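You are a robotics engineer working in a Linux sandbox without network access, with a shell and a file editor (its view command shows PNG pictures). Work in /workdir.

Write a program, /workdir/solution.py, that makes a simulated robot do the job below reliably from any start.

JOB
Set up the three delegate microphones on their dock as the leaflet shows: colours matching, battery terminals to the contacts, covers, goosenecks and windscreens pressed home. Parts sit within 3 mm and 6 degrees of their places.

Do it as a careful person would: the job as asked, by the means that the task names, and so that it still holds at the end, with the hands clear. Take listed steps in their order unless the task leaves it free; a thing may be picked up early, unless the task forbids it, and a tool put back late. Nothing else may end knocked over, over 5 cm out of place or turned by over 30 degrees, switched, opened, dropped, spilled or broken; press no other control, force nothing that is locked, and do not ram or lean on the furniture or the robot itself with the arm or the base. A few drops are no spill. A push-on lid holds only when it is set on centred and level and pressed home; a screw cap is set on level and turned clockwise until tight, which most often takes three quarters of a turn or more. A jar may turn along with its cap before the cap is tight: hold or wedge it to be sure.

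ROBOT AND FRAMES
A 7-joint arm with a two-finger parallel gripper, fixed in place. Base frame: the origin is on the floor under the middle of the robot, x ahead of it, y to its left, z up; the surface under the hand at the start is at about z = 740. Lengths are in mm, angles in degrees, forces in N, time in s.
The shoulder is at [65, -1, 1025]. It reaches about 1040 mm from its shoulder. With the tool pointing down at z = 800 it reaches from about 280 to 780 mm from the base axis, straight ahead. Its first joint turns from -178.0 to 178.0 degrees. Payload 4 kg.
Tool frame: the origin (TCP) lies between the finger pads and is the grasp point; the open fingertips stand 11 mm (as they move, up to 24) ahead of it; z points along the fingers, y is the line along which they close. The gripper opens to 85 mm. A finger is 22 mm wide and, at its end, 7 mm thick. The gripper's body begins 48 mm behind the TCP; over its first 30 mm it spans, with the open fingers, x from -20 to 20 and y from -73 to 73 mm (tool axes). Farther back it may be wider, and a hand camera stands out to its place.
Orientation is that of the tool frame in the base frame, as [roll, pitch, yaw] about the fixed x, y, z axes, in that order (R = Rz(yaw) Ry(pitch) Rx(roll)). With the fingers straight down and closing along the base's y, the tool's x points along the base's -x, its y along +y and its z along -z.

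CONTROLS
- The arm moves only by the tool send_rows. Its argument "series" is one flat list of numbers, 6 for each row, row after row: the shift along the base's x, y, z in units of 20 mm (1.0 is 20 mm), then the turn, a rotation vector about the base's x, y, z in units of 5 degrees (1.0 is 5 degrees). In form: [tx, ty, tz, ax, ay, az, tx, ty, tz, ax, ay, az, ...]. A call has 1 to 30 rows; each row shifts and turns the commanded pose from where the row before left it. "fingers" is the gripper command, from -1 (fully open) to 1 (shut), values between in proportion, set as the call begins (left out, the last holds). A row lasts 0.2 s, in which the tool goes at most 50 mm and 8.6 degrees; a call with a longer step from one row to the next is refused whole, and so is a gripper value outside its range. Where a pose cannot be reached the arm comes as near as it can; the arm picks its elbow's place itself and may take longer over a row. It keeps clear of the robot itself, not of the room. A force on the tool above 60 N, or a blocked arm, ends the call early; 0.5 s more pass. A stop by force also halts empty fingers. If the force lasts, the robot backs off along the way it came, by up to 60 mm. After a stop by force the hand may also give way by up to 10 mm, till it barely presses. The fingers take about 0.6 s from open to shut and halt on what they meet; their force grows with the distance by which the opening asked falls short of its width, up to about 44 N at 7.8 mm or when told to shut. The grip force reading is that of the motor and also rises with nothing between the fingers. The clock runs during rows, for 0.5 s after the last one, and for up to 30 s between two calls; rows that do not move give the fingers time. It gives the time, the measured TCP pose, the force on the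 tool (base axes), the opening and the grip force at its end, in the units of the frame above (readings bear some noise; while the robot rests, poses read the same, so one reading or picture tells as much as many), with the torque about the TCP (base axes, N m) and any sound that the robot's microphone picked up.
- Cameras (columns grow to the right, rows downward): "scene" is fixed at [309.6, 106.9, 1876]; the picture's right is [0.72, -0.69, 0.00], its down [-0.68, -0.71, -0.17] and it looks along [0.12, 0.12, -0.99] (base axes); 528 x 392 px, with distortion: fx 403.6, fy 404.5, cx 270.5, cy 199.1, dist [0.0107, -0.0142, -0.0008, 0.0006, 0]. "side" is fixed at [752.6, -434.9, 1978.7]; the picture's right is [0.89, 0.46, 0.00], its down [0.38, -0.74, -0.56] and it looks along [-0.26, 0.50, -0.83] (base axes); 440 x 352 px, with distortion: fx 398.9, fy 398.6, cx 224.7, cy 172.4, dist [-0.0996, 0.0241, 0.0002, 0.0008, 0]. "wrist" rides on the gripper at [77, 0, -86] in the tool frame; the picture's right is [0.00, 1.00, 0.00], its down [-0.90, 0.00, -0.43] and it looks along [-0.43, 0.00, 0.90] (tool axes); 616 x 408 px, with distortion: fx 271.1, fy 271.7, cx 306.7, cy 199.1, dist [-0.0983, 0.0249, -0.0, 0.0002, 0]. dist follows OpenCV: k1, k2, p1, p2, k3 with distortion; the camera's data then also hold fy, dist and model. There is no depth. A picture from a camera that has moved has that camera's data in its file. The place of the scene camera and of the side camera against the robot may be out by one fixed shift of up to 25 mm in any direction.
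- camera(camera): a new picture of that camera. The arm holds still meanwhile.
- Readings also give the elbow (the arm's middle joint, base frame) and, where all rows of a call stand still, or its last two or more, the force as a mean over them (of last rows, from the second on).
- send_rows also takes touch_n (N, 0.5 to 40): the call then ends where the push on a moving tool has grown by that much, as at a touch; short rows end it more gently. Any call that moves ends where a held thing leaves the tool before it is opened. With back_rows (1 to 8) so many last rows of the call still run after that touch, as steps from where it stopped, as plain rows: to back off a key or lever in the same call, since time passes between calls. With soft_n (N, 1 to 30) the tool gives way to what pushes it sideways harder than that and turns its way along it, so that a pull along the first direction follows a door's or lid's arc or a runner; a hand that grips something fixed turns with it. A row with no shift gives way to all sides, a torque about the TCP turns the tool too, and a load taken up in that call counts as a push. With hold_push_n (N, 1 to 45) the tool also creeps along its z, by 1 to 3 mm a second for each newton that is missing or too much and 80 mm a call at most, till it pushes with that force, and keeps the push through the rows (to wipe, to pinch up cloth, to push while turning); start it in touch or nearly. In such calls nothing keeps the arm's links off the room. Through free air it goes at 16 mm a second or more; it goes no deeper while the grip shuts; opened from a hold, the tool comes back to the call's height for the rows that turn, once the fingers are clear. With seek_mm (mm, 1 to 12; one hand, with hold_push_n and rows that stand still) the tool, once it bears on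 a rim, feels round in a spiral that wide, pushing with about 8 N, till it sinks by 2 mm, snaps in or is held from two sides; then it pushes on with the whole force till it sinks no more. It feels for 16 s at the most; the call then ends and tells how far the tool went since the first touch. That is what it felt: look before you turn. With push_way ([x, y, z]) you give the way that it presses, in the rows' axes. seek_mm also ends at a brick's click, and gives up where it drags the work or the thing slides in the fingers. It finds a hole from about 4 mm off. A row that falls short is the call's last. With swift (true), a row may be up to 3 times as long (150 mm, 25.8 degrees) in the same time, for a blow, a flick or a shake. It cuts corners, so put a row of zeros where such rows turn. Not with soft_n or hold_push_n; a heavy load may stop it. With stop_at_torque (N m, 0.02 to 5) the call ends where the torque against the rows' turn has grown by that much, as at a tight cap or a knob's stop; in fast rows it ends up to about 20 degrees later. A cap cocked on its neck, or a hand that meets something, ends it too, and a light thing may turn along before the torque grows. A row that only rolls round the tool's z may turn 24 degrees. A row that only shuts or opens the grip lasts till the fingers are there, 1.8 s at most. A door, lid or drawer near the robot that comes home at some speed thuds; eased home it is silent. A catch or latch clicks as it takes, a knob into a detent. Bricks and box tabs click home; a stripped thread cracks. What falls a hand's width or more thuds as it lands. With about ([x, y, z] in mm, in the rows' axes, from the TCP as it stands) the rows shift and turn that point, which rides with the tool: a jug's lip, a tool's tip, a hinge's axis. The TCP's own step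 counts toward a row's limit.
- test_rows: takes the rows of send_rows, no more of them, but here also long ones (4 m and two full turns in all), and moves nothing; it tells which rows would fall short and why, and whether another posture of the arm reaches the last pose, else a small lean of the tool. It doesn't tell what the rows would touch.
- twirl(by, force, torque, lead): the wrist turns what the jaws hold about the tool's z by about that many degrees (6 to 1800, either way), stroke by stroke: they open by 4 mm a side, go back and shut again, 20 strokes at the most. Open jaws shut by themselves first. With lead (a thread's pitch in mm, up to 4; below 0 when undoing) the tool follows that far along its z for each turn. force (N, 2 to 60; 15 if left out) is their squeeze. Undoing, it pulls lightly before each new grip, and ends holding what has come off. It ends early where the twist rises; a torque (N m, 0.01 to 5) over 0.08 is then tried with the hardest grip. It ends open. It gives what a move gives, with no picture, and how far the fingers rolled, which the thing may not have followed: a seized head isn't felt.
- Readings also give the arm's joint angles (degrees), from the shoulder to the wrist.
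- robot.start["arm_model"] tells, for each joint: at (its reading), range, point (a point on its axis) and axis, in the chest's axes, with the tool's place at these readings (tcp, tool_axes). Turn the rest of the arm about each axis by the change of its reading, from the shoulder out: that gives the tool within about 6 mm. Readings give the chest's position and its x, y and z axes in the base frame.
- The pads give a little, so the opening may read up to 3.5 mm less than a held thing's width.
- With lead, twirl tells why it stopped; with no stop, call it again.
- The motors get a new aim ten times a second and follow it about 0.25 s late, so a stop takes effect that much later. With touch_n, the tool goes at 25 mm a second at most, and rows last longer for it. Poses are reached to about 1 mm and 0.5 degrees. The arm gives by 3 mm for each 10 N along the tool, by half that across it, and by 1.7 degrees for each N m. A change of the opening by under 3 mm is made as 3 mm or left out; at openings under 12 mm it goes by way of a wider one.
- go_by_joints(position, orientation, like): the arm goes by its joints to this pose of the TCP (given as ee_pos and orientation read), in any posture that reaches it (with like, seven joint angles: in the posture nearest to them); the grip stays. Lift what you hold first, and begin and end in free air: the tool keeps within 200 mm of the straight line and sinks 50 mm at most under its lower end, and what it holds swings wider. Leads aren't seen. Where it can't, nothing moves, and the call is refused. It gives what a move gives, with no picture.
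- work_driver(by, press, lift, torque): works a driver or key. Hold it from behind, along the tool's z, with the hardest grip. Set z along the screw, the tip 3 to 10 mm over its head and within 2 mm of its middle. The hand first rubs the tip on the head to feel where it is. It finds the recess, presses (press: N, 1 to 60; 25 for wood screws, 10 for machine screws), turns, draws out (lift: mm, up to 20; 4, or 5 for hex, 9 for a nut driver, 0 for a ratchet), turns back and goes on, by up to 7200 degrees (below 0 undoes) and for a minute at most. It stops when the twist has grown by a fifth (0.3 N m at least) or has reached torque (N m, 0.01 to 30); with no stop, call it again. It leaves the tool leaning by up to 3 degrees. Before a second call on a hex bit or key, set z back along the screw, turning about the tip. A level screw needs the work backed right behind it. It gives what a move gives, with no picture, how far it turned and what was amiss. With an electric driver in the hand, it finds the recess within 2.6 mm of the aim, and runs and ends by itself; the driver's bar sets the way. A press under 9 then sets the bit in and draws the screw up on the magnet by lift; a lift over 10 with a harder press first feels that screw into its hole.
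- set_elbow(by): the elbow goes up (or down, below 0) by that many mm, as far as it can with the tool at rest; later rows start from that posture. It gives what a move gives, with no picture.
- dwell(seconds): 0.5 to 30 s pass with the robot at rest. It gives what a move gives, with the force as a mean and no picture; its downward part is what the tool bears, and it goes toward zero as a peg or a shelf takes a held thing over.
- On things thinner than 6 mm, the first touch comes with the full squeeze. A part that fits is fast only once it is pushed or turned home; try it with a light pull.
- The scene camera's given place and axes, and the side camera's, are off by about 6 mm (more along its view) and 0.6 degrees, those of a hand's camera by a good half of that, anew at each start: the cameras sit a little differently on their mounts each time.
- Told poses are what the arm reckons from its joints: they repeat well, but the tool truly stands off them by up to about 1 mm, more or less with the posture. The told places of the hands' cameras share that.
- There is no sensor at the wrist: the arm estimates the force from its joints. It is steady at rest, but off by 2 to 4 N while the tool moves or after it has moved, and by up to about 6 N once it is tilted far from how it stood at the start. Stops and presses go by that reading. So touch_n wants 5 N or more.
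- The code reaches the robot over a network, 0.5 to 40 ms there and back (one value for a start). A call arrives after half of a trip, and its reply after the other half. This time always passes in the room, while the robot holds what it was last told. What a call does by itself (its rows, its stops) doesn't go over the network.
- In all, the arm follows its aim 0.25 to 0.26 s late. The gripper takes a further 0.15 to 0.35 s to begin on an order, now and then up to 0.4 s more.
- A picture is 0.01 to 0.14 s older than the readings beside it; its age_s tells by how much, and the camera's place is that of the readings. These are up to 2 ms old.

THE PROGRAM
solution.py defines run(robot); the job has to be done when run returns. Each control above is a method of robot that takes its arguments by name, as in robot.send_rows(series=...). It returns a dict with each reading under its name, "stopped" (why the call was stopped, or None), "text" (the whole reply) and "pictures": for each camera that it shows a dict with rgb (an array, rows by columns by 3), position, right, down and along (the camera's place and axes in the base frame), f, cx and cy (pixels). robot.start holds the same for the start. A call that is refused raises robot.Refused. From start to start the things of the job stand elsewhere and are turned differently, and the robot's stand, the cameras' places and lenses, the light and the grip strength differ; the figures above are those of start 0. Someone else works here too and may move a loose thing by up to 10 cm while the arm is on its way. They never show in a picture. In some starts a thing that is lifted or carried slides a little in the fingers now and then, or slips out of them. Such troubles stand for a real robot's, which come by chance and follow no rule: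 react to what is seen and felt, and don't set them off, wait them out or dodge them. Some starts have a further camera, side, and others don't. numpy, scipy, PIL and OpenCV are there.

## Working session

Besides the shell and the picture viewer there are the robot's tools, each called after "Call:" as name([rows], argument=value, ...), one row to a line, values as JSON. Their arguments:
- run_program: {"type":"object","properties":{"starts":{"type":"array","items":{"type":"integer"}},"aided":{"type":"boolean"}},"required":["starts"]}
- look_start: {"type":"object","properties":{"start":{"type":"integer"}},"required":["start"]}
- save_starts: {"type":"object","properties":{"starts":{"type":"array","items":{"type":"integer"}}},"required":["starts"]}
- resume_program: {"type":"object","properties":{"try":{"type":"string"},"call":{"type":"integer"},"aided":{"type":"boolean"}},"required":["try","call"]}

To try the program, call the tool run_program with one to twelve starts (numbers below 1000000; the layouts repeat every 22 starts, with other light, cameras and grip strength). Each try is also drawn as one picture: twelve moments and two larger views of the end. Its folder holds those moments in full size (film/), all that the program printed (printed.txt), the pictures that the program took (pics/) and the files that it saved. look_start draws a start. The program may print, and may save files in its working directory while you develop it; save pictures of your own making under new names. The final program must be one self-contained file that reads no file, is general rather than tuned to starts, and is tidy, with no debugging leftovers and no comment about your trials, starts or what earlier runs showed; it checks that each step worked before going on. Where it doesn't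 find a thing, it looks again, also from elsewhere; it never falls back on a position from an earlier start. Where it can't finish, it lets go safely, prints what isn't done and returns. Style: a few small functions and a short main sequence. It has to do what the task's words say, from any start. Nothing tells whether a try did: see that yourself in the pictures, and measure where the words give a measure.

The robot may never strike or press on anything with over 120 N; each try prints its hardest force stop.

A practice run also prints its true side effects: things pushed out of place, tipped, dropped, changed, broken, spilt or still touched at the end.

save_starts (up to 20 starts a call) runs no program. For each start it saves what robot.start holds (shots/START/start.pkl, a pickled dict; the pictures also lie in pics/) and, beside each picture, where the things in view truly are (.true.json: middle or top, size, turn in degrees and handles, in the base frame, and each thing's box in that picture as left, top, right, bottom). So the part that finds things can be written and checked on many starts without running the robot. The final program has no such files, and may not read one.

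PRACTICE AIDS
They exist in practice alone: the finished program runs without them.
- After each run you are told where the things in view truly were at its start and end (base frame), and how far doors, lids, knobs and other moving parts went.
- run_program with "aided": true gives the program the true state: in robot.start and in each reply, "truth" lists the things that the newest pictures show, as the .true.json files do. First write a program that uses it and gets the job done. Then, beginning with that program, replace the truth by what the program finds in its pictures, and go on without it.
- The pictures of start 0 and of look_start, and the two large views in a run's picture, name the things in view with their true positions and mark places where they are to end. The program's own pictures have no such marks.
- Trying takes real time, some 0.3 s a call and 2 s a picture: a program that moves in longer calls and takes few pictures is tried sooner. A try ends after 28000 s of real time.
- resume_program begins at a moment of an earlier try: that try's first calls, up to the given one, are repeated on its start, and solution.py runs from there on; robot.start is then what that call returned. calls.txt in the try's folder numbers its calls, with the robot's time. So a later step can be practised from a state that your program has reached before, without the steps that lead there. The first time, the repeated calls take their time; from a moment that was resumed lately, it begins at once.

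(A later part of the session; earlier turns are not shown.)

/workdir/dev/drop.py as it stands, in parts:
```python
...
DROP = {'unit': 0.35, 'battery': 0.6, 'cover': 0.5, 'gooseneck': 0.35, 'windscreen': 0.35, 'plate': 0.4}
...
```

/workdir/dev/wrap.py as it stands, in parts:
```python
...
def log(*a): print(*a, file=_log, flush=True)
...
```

Call:
run_program(starts=[48,49,50,51,52,53], aided=true)

```text
start 48: the program ran to its end; ended at 1282 s after 652 calls; force stops 0; side effects: none; picture: runs/016_start48/film.png
truly, at the start (base frame, mm): charging dock middle [515.0, -111.0, 751.0], turned -84.0 degrees; delegate unit middle [479.0, 121.0, 758.0], turned -98.0 degrees; block battery middle [333.0, -213.0, 749.0], turned 67.0 degrees; name plate middle [528.0, -480.0, 778.0], turned -109.0 degrees; delegate unit middle [702.0, 245.0, 758.0], turned -81.0 degrees; block battery middle [335.0, -90.0, 749.0], turned 173.0 degrees; name plate middle [573.0, -352.0, 778.0], turned -109.0 degrees; delegate unit middle [513.0, 246.0, 758.0], turned -76.0 degrees; block battery middle [377.0, -359.0, 749.0], turned -72.0 degrees; name plate middle [550.0, -416.0, 778.0], turned -109.0 degrees; battery cover middle [357.0, 290.0, 747.0], turned 57.0 degrees; gooseneck middle [610.0, -437.0, 837.0], turned -19.0 degrees; foam windscreen middle [317.0, -317.0, 753.0], turned -172.0 degrees; battery cover middle [349.0, 168.0, 747.0], turned 89.0 degrees; gooseneck middle [587.0, -501.0, 837.0], turned -19.0 degrees; foam windscreen middle [270.0, -120.0, 753.0], turned 121.0 degrees
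truly, at the end (base frame, mm): charging dock middle [515.0, -111.0, 751.0], turned -84.0 degrees; delegate unit middle [510.0, -17.0, 772.0], turned -84.0 degrees; block battery middle [533.0, -204.0, 776.0], turned -84.0 degrees; name plate middle [449.0, -23.0, 798.0], turned -84.0 degrees; delegate unit middle [520.0, -111.0, 772.0], turned -84.0 degrees; block battery middle [521.0, -112.0, 776.0], turned -83.0 degrees; name plate middle [459.0, -118.0, 798.0], turned -84.0 degrees; delegate unit middle [530.0, -204.0, 772.0], turned -84.0 degrees; block battery middle [512.0, -16.0, 776.0], turned -84.0 degrees; name plate middle [469.0, -211.0, 798.0], turned 96.0 degrees; battery cover middle [512.0, -17.0, 793.0], turned 96.0 degrees; gooseneck middle [562.0, -12.0, 857.0], turned 28.0 degrees; foam windscreen middle [562.0, -12.0, 934.0], turned 116.0 degrees; battery cover middle [522.0, -111.0, 793.0], turned 96.0 degrees; gooseneck middle [572.0, -105.0, 857.0], turned 58.0 degrees; foam windscreen middle [572.0, -105.0, 934.0], turned -154.0 degrees
All three microphones are set up.

start 49: the program ran to its end; ended at 1322 s after 613 calls; force stops 0; side effects: none; picture: runs/016_start49/film.png
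truly, at the start (base frame, mm): charging dock middle [398.0, 367.0, 751.0], turned 41.0 degrees; delegate unit middle [331.0, 566.0, 758.0], turned -51.0 degrees; block battery middle [353.0, 145.0, 749.0], turned -115.0 degrees; name plate middle [613.0, 125.0, 778.0], turned -28.0 degrees; delegate unit middle [108.0, 753.0, 758.0], turned -163.0 degrees; block battery middle [191.0, 402.0, 749.0], turned -147.0 degrees; name plate middle [493.0, 189.0, 778.0], turned -28.0 degrees; delegate unit middle [228.0, 645.0, 758.0], turned -59.0 degrees; block battery middle [242.0, 246.0, 749.0], turned -162.0 degrees; name plate middle [553.0, 157.0, 778.0], turned -28.0 degrees; battery cover middle [2.0, 489.0, 747.0], turned 135.0 degrees; gooseneck middle [583.0, 213.0, 837.0], turned 62.0 degrees; foam windscreen middle [480.0, 79.0, 753.0], turned -59.0 degrees; battery cover middle [101.0, 397.0, 747.0], turned -158.0 degrees; gooseneck middle [643.0, 181.0, 837.0], turned 62.0 degrees; foam windscreen middle [517.0, 21.0, 753.0], turned 139.0 degrees
truly, at the end (base frame, mm): charging dock middle [398.0, 367.0, 751.0], turned 41.0 degrees; delegate unit middle [324.0, 308.0, 772.0], turned 41.0 degrees; block battery middle [323.0, 310.0, 776.0], turned 40.0 degrees; name plate middle [362.0, 263.0, 798.0], turned 41.0 degrees; delegate unit middle [395.0, 371.0, 772.0], turned 41.0 degrees; block battery middle [393.0, 372.0, 776.0], turned 41.0 degrees; name plate middle [435.0, 327.0, 798.0], turned 41.0 degrees; delegate unit middle [467.0, 433.0, 772.0], turned 41.0 degrees; block battery middle [465.0, 435.0, 776.0], turned 41.0 degrees; name plate middle [506.0, 386.0, 798.0], turned 41.0 degrees; battery cover middle [323.0, 310.0, 793.0], turned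 -139.0 degrees; gooseneck middle [290.0, 348.0, 857.0], turned 152.0 degrees; foam windscreen middle [290.0, 348.0, 934.0], turned 163.0 degrees; battery cover middle [394.0, 373.0, 793.0], turned -139.0 degrees; gooseneck middle [361.0, 410.0, 857.0], turned 152.0 degrees; foam windscreen middle [361.0, 410.0, 934.0], turned -64.0 degrees
All three microphones are set up.

start 50: the program ran to its end; ended at 1898 s after 1256 calls; force stops 0; side effects: mic blue foam on the floor; picture: runs/016_start50/film.png
truly, at the start (base frame, mm): charging dock middle [470.0, 330.0, 751.0], turned -49.0 degrees; delegate unit middle [300.0, 522.0, 758.0], turned -59.0 degrees; block battery middle [420.0, 140.0, 749.0], turned 105.0 degrees; name plate middle [761.0, 58.0, 778.0], turned -42.0 degrees; delegate unit middle [75.0, 513.0, 758.0], turned -1.0 degrees; block battery middle [566.0, 145.0, 749.0], turned -149.0 degrees; name plate middle [660.0, 149.0, 778.0], turned -42.0 degrees; delegate unit middle [172.0, 636.0, 758.0], turned -92.0 degrees; block battery middle [663.0, 340.0, 749.0], turned 137.0 degrees; name plate middle [710.0, 104.0, 778.0], turned -42.0 degrees; battery cover middle [451.0, 600.0, 747.0], turned 80.0 degrees; gooseneck middle [752.0, 151.0, 837.0], turned 48.0 degrees; foam windscreen middle [576.0, 33.0, 753.0], turned -86.0 degrees; battery cover middle [166.0, 429.0, 747.0], turned -69.0 degrees; gooseneck middle [803.0, 105.0, 837.0], turned 48.0 degrees; foam windscreen middle [360.0, 181.0, 753.0], turned -163.0 degrees
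truly, at the end (base frame, mm): charging dock middle [470.0, 330.0, 751.0], turned -49.0 degrees; delegate unit middle [412.0, 404.0, 772.0], turned -49.0 degrees; block battery middle [414.0, 405.0, 776.0], turned -50.0 degrees; name plate middle [761.0, 58.0, 778.0], turned -42.0 degrees; delegate unit middle [474.0, 334.0, 772.0], turned -49.0 degrees; block battery middle [538.0, 264.0, 776.0], turned -48.0 degrees; name plate middle [660.0, 149.0, 778.0], turned -42.0 degrees; delegate unit middle [537.0, 262.0, 772.0], turned -49.0 degrees; block battery middle [476.0, 334.0, 776.0], turned -48.0 degrees; name plate middle [710.0, 104.0, 778.0], turned -42.0 degrees; battery cover middle [414.0, 406.0, 793.0], turned 131.0 degrees; gooseneck middle [451.0, 439.0, 857.0], turned 80.0 degrees; foam windscreen middle [451.0, 439.0, 934.0], turned 171.0 degrees; battery cover middle [476.0, 335.0, 793.0], turned -49.0 degrees; gooseneck middle [513.0, 368.0, 857.0], turned 35.0 degrees; foam windscreen middle [513.0, 368.0, 934.0], turned -124.0 degrees
GAVE UP windscreen (blue) could not be found or fitted
GAVE UP plate (red) could not be found or fitted
GAVE UP plate (green) could not be found or fitted
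GAVE UP plate (blue) could not be found or fitted
Not done: windscreen (blue), plate (red), plate (green), plate (blue)

start 51: the program ran to its end; ended at 2458 s after 927 calls; force stops 0; side effects: none; picture: runs/016_start51/film.png
truly, at the start (base frame, mm): charging dock middle [540.0, -203.0, 751.0], turned -100.0 degrees; delegate unit middle [525.0, 11.0, 758.0], turned -96.0 degrees; block battery middle [336.0, -429.0, 749.0], turned 78.0 degrees; name plate middle [466.0, -568.0, 778.0], turned -91.0 degrees; delegate unit middle [694.0, 173.0, 758.0], turned -116.0 degrees; block battery middle [368.0, -276.0, 749.0], turned 2.0 degrees; name plate middle [469.0, -432.0, 778.0], turned -91.0 degrees; delegate unit middle [528.0, 115.0, 758.0], turned -95.0 degrees; block battery middle [295.0, -370.0, 749.0], turned 79.0 degrees; name plate middle [468.0, -500.0, 778.0], turned -91.0 degrees; battery cover middle [288.0, 96.0, 747.0], turned -73.0 degrees; gooseneck middle [531.0, -502.0, 837.0], turned -1.0 degrees; foam windscreen middle [323.0, -525.0, 753.0], turned 97.0 degrees; battery cover middle [344.0, 242.0, 747.0], turned -70.0 degrees; gooseneck middle [529.0, -570.0, 837.0], turned -1.0 degrees; foam windscreen middle [320.0, -613.0, 753.0], turned -58.0 degrees
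truly, at the end (base frame, mm): charging dock middle [540.0, -203.0, 751.0], turned -100.0 degrees; delegate unit middle [561.0, -110.0, 772.0], turned -99.0 degrees; block battery middle [562.0, -110.0, 776.0], turned -100.0 degrees; name plate middle [501.0, -100.0, 798.0], turned -99.0 degrees; delegate unit middle [544.0, -204.0, 772.0], turned -100.0 degrees; block battery middle [546.0, -204.0, 776.0], turned -99.0 degrees; name plate middle [484.0, -192.0, 798.0], turned -100.0 degrees; delegate unit middle [528.0, -297.0, 772.0], turned -99.0 degrees; block battery middle [529.0, -297.0, 776.0], turned -99.0 degrees; name plate middle [467.0, -286.0, 798.0], turned -99.0 degrees; battery cover middle [563.0, -110.0, 793.0], turned -99.0 degrees; gooseneck middle [620.0, -307.0, 748.0], turned 176.0 degrees; foam windscreen middle [323.0, -525.0, 753.0], turned 97.0 degrees; battery cover middle [546.0, -204.0, 793.0], turned -100.0 degrees; gooseneck middle [595.0, -212.0, 857.0], turned 25.0 degrees; foam windscreen middle [595.0, -212.0, 934.0], turned 97.0 degrees
GAVE UP gooseneck (red) could not be found or fitted
Not done: gooseneck (red), windscreen (red)

start 52: the program ran to its end; ended at 1839 s after 863 calls; force stops 0; side effects: none; picture: runs/016_start52/film.png
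truly, at the start (base frame, mm): charging dock middle [519.0, 283.0, 751.0], turned -39.0 degrees; delegate unit middle [424.0, 496.0, 758.0], turned -46.0 degrees; block battery middle [478.0, 82.0, 749.0], turned 173.0 degrees; name plate middle [725.0, -23.0, 778.0], turned -59.0 degrees; delegate unit middle [199.0, 600.0, 758.0], turned -85.0 degrees; block battery middle [236.0, 363.0, 749.0], turned 163.0 degrees; name plate middle [655.0, 93.0, 778.0], turned -59.0 degrees; delegate unit middle [299.0, 491.0, 758.0], turned 137.0 degrees; block battery middle [546.0, 43.0, 749.0], turned -118.0 degrees; name plate middle [690.0, 35.0, 778.0], turned -59.0 degrees; battery cover middle [160.0, 426.0, 747.0], turned 151.0 degrees; gooseneck middle [744.0, 68.0, 837.0], turned 31.0 degrees; foam windscreen middle [677.0, -151.0, 753.0], turned -74.0 degrees; battery cover middle [157.0, 302.0, 747.0], turned -39.0 degrees; gooseneck middle [779.0, 9.0, 837.0], turned 31.0 degrees; foam windscreen middle [782.0, 175.0, 753.0], turned -110.0 degrees
truly, at the end (base frame, mm): charging dock middle [519.0, 283.0, 751.0], turned -39.0 degrees; delegate unit middle [449.0, 347.0, 772.0], turned -39.0 degrees; block battery middle [449.0, 348.0, 776.0], turned -39.0 degrees; name plate middle [413.0, 301.0, 798.0], turned 141.0 degrees; delegate unit middle [523.0, 287.0, 772.0], turned -39.0 degrees; block battery middle [597.0, 230.0, 776.0], turned -38.0 degrees; name plate middle [484.0, 239.0, 798.0], turned -39.0 degrees; delegate unit middle [596.0, 229.0, 772.0], turned -39.0 degrees; block battery middle [525.0, 288.0, 776.0], turned -39.0 degrees; name plate middle [558.0, 181.0, 798.0], turned -39.0 degrees; battery cover middle [451.0, 348.0, 793.0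], turned 141.0 degrees; gooseneck middle [482.0, 387.0, 857.0], turned -20.0 degrees; foam windscreen middle [482.0, 387.0, 934.0], turned 176.0 degrees; battery cover middle [525.0, 289.0, 793.0], turned -39.0 degrees; gooseneck middle [556.0, 328.0, 857.0], turned -87.0 degrees; foam windscreen middle [556.0, 328.0, 934.0], turned -73.0 degrees
All three microphones are set up.

start 53: the program ran to its end; ended at 2748 s after 1043 calls; force stops 0; side effects: none; picture: runs/016_start53/film.png
truly, at the start (base frame, mm): charging dock middle [528.0, 276.0, 751.0], turned -49.0 degrees; delegate unit middle [390.0, 425.0, 758.0], turned 131.0 degrees; block battery middle [592.0, 44.0, 749.0], turned -174.0 degrees; name plate middle [739.0, -5.0, 778.0], turned -50.0 degrees; delegate unit middle [113.0, 603.0, 758.0], turned -164.0 degrees; block battery middle [384.0, 208.0, 749.0], turned -97.0 degrees; name plate middle [653.0, 100.0, 778.0], turned -50.0 degrees; delegate unit middle [401.0, 626.0, 758.0], turned -33.0 degrees; block battery middle [192.0, 355.0, 749.0], turned 108.0 degrees; name plate middle [696.0, 47.0, 778.0], turned -50.0 degrees; battery cover middle [310.0, 269.0, 747.0], turned -54.0 degrees; gooseneck middle [745.0, 88.0, 837.0], turned 40.0 degrees; foam windscreen middle [479.0, 36.0, 753.0], turned -6.0 degrees; battery cover middle [206.0, 255.0, 747.0], turned 32.0 degrees; gooseneck middle [788.0, 35.0, 837.0], turned 40.0 degrees; foam windscreen middle [946.0, 168.0, 753.0], turned -75.0 degrees
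truly, at the end (base frame, mm): charging dock middle [529.0, 276.0, 751.0], turned -49.0 degrees; delegate unit middle [472.0, 351.0, 772.0], turned -49.0 degrees; block battery middle [597.0, 209.0, 776.0], turned -49.0 degrees; name plate middle [427.0, 312.0, 798.0], turned 130.0 degrees; delegate unit middle [534.0, 280.0, 772.0], turned -49.0 degrees; block battery middle [474.0, 354.0, 776.0], turned -49.0 degrees; name plate middle [487.0, 239.0, 798.0], turned 131.0 degrees; delegate unit middle [595.0, 207.0, 772.0], turned -49.0 degrees; block battery middle [535.0, 282.0, 776.0], turned -49.0 degrees; name plate middle [695.0, 47.0, 778.0], turned -51.0 degrees; battery cover middle [473.0, 353.0, 793.0], turned -49.0 degrees; gooseneck middle [511.0, 385.0, 857.0], turned 49.0 degrees; foam windscreen middle [511.0, 385.0, 934.0], turned 153.0 degrees; battery cover middle [535.0, 281.0, 793.0], turned -49.0 degrees; gooseneck middle [573.0, 314.0, 857.0], turned 75.0 degrees; foam windscreen middle [573.0, 314.0, 934.0], turned -105.0 degrees
GAVE UP gooseneck (blue) could not be found or fitted
GAVE UP plate (blue) could not be found or fitted
Not done: gooseneck (blue), windscreen (blue), plate (blue)
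```

```bash
cd /workdir; cat > dev/ov.sh <<'E'
#!/bin/bash
# ov.sh RUNPREFIX : troubles per part
for f in /workdir/runs/$1*/log.txt; do echo "== $(basename $(dirname $f))"; awk '/^=====/{if(s)print s; s=""; p=$2" "$3} /^DROP/{s=(s?s:p":")" D("$4")"} /^!!!!/{if($0!~/forced drop|All three|Not done/){m=$0; sub(/^[^:]*: /,"",m); m=substr(m,1,20); s=(s?s:p":") (m==pm&&s?"+":" ["m"]"); pm=m}} /^PLAN.*STAGE/{s=(s?s:p":")" S"; pm=""} /HOST False/{s=(s?s:p":")" h"} /RELOCATED False/{s=(s?s:p":")" NOTFOUND"} END{if(s)print s}' $f | cut -c1-250; done
E
chmod +x dev/ov.sh; dev/ov.sh 016
```

```text
== 016_start48
battery (green): D(carry) S S
battery (blue): D(carry)
cover (red): D(rise)
cover (green): D(carry)
gooseneck (red): D(carry)
plate (red): [it slipped in the fi]
plate (blue): [it is not where it w]
== 016_start49
battery (red): D(carry) S S
battery (green): D(carry) S D(rise) S
battery (blue): h
cover (red): D(rise)
cover (green): D(carry)
windscreen (green): D(seat)
windscreen (blue): D(carry) S
== 016_start50
unit (green): D(seat)
battery (red): D(rise) D(carry)
cover (red): D(carry) S [it is not where it w]
gooseneck (green): D(carry) h h h h h h h
windscreen (blue): D(carry) [a place is out of re]++++++++++++ [!!!! GAVE UP windscr]
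plate (red): [a place is out of re]+++++++++++++ [!!!! GAVE UP plate (]
plate (green): [a place is out of re]+++++++++++++ [!!!! GAVE UP plate (]
plate (blue): [a place is out of re]+++++++++++++ [!!!! GAVE UP plate (]
== 016_start51
unit (red): D(carry) S [it is not where it w]
unit (green): D(seat)
unit (blue): D(seat)
battery (red): D(carry)
battery (green): D(seat)
battery (blue): D(carry) S D(carry) S S
cover (green): [the fingers did not ]
cover (blue): D(carry)
gooseneck (red): D(carry) [it had to be dragged]++++++++++++ [!!!! GAVE UP goosene]
windscreen (green): h
plate (red): D(carry) [there is no way to t]
== 016_start52
unit (blue): D(carry)
battery (green): D(carry) D(rise)
cover (red): D(rise)
cover (green): D(rise)
gooseneck (red): D(carry) D(rise) h h h h h h h h h h h
gooseneck (green): D(carry) h h
windscreen (green): D(seat)
windscreen (blue): D(rise) D(carry)
plate (red): D(carry) S [the fingers did not ] [there is no way to t] [it is not where it w]
plate (green): D(carry)
== 016_start53
unit (green): D(carry)
cover (red): D(carry)
cover (blue): D(carry)
gooseneck (red): [there is no way to t] D(rise)
gooseneck (green): [there is no way to t]
gooseneck (blue): [it is not where it w] NOTFOUND [!!!! GAVE UP goosene]
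windscreen (green): S D(rise) S
plate (red): [there is no way to t]
plate (green): [there is no way to t] D(seat)
plate (blue): [there is no way to t] [a place is out of re]++++++++++++ [!!!! GAVE UP plate (]
```

```bash
cd /workdir; ls; wc -l src/*; dev/ov.sh 016 | head -120
```

```text
dev
mk.sh
pics
runs
shots
solution.py
src
start0
tab.py
v
   67 src/a_geom.py
  174 src/b_models.py
  176 src/c_vision.py
  197 src/d_search.py
  114 src/e_plan.py
  254 src/f_grasp.py
  114 src/g_arm.py
  164 src/h_survey.py
  232 src/i_job.py
 1492 total
== 016_start48
battery (green): D(carry) S S
battery (blue): D(carry)
cover (red): D(rise)
cover (green): D(carry)
gooseneck (red): D(carry)
plate (red): [it slipped in the fi]
plate (blue): [it is not where it w]
== 016_start49
battery (red): D(carry) S S
battery (green): D(carry) S D(rise) S
battery (blue): h
cover (red): D(rise)
cover (green): D(carry)
windscreen (green): D(seat)
windscreen (blue): D(carry) S
== 016_start50
unit (green): D(seat)
battery (red): D(rise) D(carry)
cover (red): D(carry) S [it is not where it w]
gooseneck (green): D(carry) h h h h h h h
windscreen (blue): D(carry) [a place is out of re]++++++++++++ [!!!! GAVE UP windscr]
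plate (red): [a place is out of re]+++++++++++++ [!!!! GAVE UP plate (]
plate (green): [a place is out of re]+++++++++++++ [!!!! GAVE UP plate (]
plate (blue): [a place is out of re]+++++++++++++ [!!!! GAVE UP plate (]
== 016_start51
unit (red): D(carry) S [it is not where it w]
unit (green): D(seat)
unit (blue): D(seat)
battery (red): D(carry)
battery (green): D(seat)
battery (blue): D(carry) S D(carry) S S
cover (green): [the fingers did not ]
cover (blue): D(carry)
gooseneck (red): D(carry) [it had to be dragged]++++++++++++ [!!!! GAVE UP goosene]
windscreen (green): h
plate (red): D(carry) [there is no way to t]
== 016_start52
unit (blue): D(carry)
battery (green): D(carry) D(rise)
cover (red): D(rise)
cover (green): D(rise)
gooseneck (red): D(carry) D(rise) h h h h h h h h h h h
gooseneck (green): D(carry) h h
windscreen (green): D(seat)
windscreen (blue): D(rise) D(carry)
plate (red): D(carry) S [the fingers did not ] [there is no way to t] [it is not where it w]
plate (green): D(carry)
== 016_start53
unit (green): D(carry)
cover (red): D(carry)
cover (blue): D(carry)
gooseneck (red): [there is no way to t] D(rise)
gooseneck (green): [there is no way to t]
gooseneck (blue): [it is not where it w] NOTFOUND [!!!! GAVE UP goosene]
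windscreen (green): S D(rise) S
plate (red): [there is no way to t]
plate (green): [there is no way to t] D(seat)
plate (blue): [there is no way to t] [a place is out of re]++++++++++++ [!!!! GAVE UP plate (]
```

```bash
cd /workdir; cat src/a_geom.py src/b_models.py
```

```text
"""Sets up three delegate microphones on their dock, guided by the wrist camera.

Every part has a model made of painted convex pieces. The models are fitted to the edges in the
pictures, on the table as well as in the hand, and they also serve to plan grasps and paths.
Lengths are in mm, angles in degrees, forces in N; poses are 4 x 4 matrices in the base frame.
"""
import copy
import itertools
from collections import namedtuple
from contextlib import suppress

import cv2
import numpy as np
from numpy.linalg import inv, norm
from scipy.spatial import ConvexHull
from scipy.spatial.transform import Rotation

TABLE = 740.0
COLOURS = ('red', 'green', 'blue')


class Trouble(Exception):
    """A step did not go as planned."""


# ---------------------------------------------------------------- poses

def motion(vector):
    """The pose given by a shift and a rotation vector."""
    pose = np.eye(4)
    pose[:3, :3] = cv2.Rodrigues(np.radians(np.array(vector[3:], float)))[0]
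    pose[:3, 3] = vector[:3]
    return pose


def frame(x=0, y=0, z=0, roll=0, pitch=0, yaw=0):
    return motion([x, y, z, 0, 0, yaw]) @ motion([0, 0, 0, 0, pitch, 0]) @ motion([0, 0, 0, roll, 0, 0])


def apply(pose, points):
    return np.asarray(points, float) @ pose[:3, :3].T + pose[:3, 3]


def step_between(start, end):
    """Shift and rotation vector, in base axes, that lead from one pose to another."""
    turn = Rotation.from_matrix(end[:3, :3] @ start[:3, :3].T).as_rotvec(degrees=True)
    return np.r_[end[:3, 3] - start[:3, 3], turn]


def stepped(pose, step):
    """The pose after a shift and a turn about its own origin, both in base axes."""
    result = motion(step)
    result[:3, :3] = result[:3, :3] @ pose[:3, :3]
    result[:3, 3] += pose[:3, 3]
    return result


def raised(pose, height):
    return frame(z=height) @ pose


def heading(vector):
    return np.degrees(np.arctan2(vector[1], vector[0]))


def angle(a, b):
    return np.degrees(np.arccos(np.clip(np.dot(a, b) / (norm(a) * norm(b)), -1, 1)))


# ---------------------------------------------------------------- models

HUES = {'red': 3, 'green': 205, 'blue': 125, 'purple': 69, 'wood': -54}
PAINTS = list(HUES) + ['pale', 'dark', 'dull', 'plain']


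def block(width, length, bottom, top, x=0, y=0):
    return np.array(list(itertools.product((x - width / 2, x + width / 2),
                                           (y - length / 2, y + length / 2), (bottom, top))), float)


def patch(width, length, height, x=0, y=0):
    return block(width, length, height - 0.05, height, x, y)


def turned(*rings, y=0):
    """A body of revolution about the z axis, from (radius, height) pairs."""
    around = np.linspace(0, 2 * np.pi, 28, endpoint=False)
    return np.array([(r * np.cos(a), y + r * np.sin(a), z) for r, z in rings for a in around])


def rounded(corners, radius):
    """A block with its edges rounded off."""
    ways = np.array([w for w in itertools.product((-1, 0, 1), repeat=3) if any(w)], float)
    inner = corners - radius * np.sign(corners - corners.mean(0))
    return (inner[:, None] + radius * ways / norm(ways, axis=1)[:, None]).reshape(-1, 3)


def edge_samples(hull):
    """Points along the edges of a convex hull: point, direction and the normals of both faces."""
    spacing = max(1.2, np.ptp(hull.points, axis=0).max() / 30)
    normals, samples = hull.equations[:, :3], []
    for face, others in enumerate(hull.neighbors):
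        for corner, other in enumerate(others):
            if other > face and normals[face] @ normals[other] < 0.9999:
                a, b = hull.points[np.delete(hull.simplices[face], corner)]
                count = int(norm(b - a) / spacing + 0.85)
                samples += [(a + (b - a) * (i + 0.5) / count, (b - a) / norm(b - a), normals[face], normals[other])
                            for i in range(count)]
    return np.array(samples)


class Shape:
    """Convex pieces, each given as (corner points, paint)."""

    def __init__(self, pieces):
        hulls = [ConvexHull(points) for points, _ in pieces]
        edges = [edge_samples(hull) for hull in hulls]
        self.edges = np.concatenate(edges)
        counts, flat = [len(e) for e in edges], [hull.volume < 0.2 * hull.area for hull in hulls]
        self.paints = np.repeat([PAINTS.index(paint) for _, paint in pieces], counts)
        outward = np.repeat(flat, counts) * np.sign(self.edges[:, 0, 2] - 1)
        self.probes = self.edges[:, 0] + np.outer(outward, [0, 0, 4])  # patches may be sunk
        self.solids = [np.unique(hull.equations.round(4), axis=0) for hull, thin in zip(hulls, flat) if not thin]
        self.pieces = [hull.points[hull.vertices] for hull in hulls]
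        corners = np.concatenate(self.pieces)
        self.corners = corners[ConvexHull(corners).vertices]
        box = np.c_[np.r_[np.eye(3), -np.eye(3)], np.r_[-corners.max(0), corners.min(0)]]
        self.bulk = np.r_[np.unique(ConvexHull(corners).equations.round(3), axis=0), box]
        self.centre, self.half = (corners.max(0) + corners.min(0)) / 2, np.ptp(corners, axis=0) / 2
        self.mark = self.pieces[0].mean(0)
        self.paint = PAINTS.index(pieces[0][1])
        self.mark_size = np.sqrt(np.prod(np.sort(np.ptp(self.pieces[0], axis=0))[1:]))


BAYS = {'red': -95, 'green': 0, 'blue': 95}
FOAM_GRIP = 24.0  # a tighter grip pinches the windscreen's hole


def dock_pieces(_):
    return ([(patch(50, 11, 23.2, x, -78.5), colour) for colour, x in BAYS.items()]
            + [(block(290, 175, 0, 23), 'pale')]
            + [(patch(60.4 + 2 * lip, 142.4 + 2 * lip, 21 + lip, x, 4.5), 'plain')
               for x in BAYS.values() for lip in (0, 2)])


def rack_pieces(_):
    return [(block(210, 120, 0, 30), 'wood')]


def leaflet_pieces(_):
    slope = frame(roll=60, z=6)
    sheet = apply(slope, patch(410, 295, 0, 0, 147.5))
    drawings = [(apply(slope, patch(25, 65, 0.1, 102.4 + 37.2 * i, 43.8)), colour) for i, colour in enumerate(COLOURS)]
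    return drawings + [(np.r_[sheet, sheet * [1, 1, 0]], 'pale')]


def unit_pieces(colour):
    return [(block(58, 140, 0, 35.7), colour), (block(34.2, 14, 35.6, 36.7, 0, -43.7), 'dull'),
            (patch(52.1, 63.1, 35.6, 0, 1.9), 'plain'), (patch(28.8, 50.7, 31.9, 0, 1.9), 'plain'),
            (patch(51, 4.9, 35.6, 0, -60.3), 'plain'), (turned((9.9, 35.9), (9.9, 36), y=52), 'dull'),
            (turned((6.9, 36.3), (6.9, 36.4), y=52), 'plain')]


def battery_pieces(_):
    body = rounded(block(26.4, 44, 0, 17.6, 0, -2), 1.6)
    return [(np.maximum(body, [-99, 10.5, -99]), 'purple'), (np.minimum(body, [99, 10.5, 99]), 'pale')]


def cover_pieces(colour):
    return [(block(50, 61, 0, 3.5), colour), (rounded(block(8, 34, 2, 14.4), 1.6), 'dull')]


def gooseneck_pieces(colour):
    return [(turned((8.8, 23.7), (8.8, 47.7), (5.3, 55)), colour), (turned((6, 0), (6, 23.7)), 'plain'),
            (turned((3.8, 55), (3.8, 127)), 'dark'), (turned((3.8, 127), (7.35, 131), (7.35, 141)), colour),
            (turned((4.85, 141), (4.85, 162.5), (3.55, 164.7)), 'plain')]


def windscreen_pieces(colour):
    dome = [(12.8 * np.cos(a), 24 + 12.8 * np.sin(a)) for a in np.radians([0, 18, 36, 54, 72, 86])]
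    return [(turned((11.2, 0.1), (12.8, 3.3), *dome), colour), (turned((5.9, 0.05), (5.9, 0.1)), 'plain')]


def plate_pieces(colour):
    return [(block(48, 3.2, 36, 44.2), colour), (block(48, 3.2, 0, 36), 'plain')]


def finger_reach(opening):
    """How far the fingertips stand ahead of the TCP."""
    return np.interp(opening, [0, 8, 26, 43, 64, 85], [23.9, 24.5, 24.0, 22.3, 17.9, 11.2])


def hand_solids(opening):
    """The fingers and the palm in the tool frame, a little oversize, as they hide things from the camera."""
    tip, gap = finger_reach(opening), opening / 2
    outlines = [[(12, gap - 1, tip + 1), (12, gap + 8, tip + 1), (12, gap - 1, tip - 55), (12, gap + 8, tip - 55)],
                [(12, gap + 6, tip - 15), (12, gap + 14, tip - 17), (12, gap + 22, tip - 50), (12, gap + 2, tip - 55)],
                [(19, gap - 1, tip - 46), (15, gap + 27, tip - 47), (15, 68, -78), (20, 6, -80)]]
    pieces = [[(side * x, finger * y, z) for x, y, z in outline for side in (-1, 1)]
              for outline in outlines for finger in (-1, 1)]
    return [ConvexHull(points).equations for points in pieces + [block(62, 76, -130, -62)]]


class Thing:
    """A thing of the job, with its latest known pose. A part belongs on its `host`.

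    `gripped` is its shape between the fingers, `origin` the pose from which it was last taken
    and `slot` its pose on the rack, if it came in there.
    """
    MODELS = {'dock': dock_pieces, 'rack': rack_pieces, 'leaflet': leaflet_pieces, 'unit': unit_pieces,
              'battery': battery_pieces, 'cover': cover_pieces, 'gooseneck': gooseneck_pieces,
              'windscreen': windscreen_pieces, 'plate': plate_pieces}

    def __init__(self, kind, colour=None, host=None):
        self.kind, self.colour, self.host = kind, colour, host
        self.pieces = pieces = self.MODELS[kind](colour)
        self.shape = self.gripped = Shape(pieces)
        if kind == 'windscreen':
            self.gripped = Shape([(points * [1, FOAM_GRIP / 25.4, 1], paint) for points, paint in pieces])
        if kind == 'gooseneck':  # over its unit, it is the foot of the dark neck that stands out
            self.gripped = Shape(pieces[:1] + pieces[2:] + 3 * [(turned((3.8, 55), (3.8, 58)), 'dark')])
        self.pose, self.origin, self.slot, self.found_at = None, None, None, None
        self.lost, self.done, self.failed_grasps, self.insertions = False, False, [], 0

    def __str__(self):
        return f'{self.kind} ({self.colour})' if self.colour else self.kind

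    @property
    def centre(self):
        return apply(self.pose, self.shape.centre)


def besides(things, *left_out):
    """The things whose place is known, but for some."""
    return [thing for thing in things if thing.pose is not None and thing not in left_out]


def around(part, things):
    """The things that may hide a part; a battery shows even when it has sunk into a unit."""
    return [thing for thing in besides(things, part)
            if not thing.lost and (part.kind, thing.kind) != ('battery', 'unit')]
```

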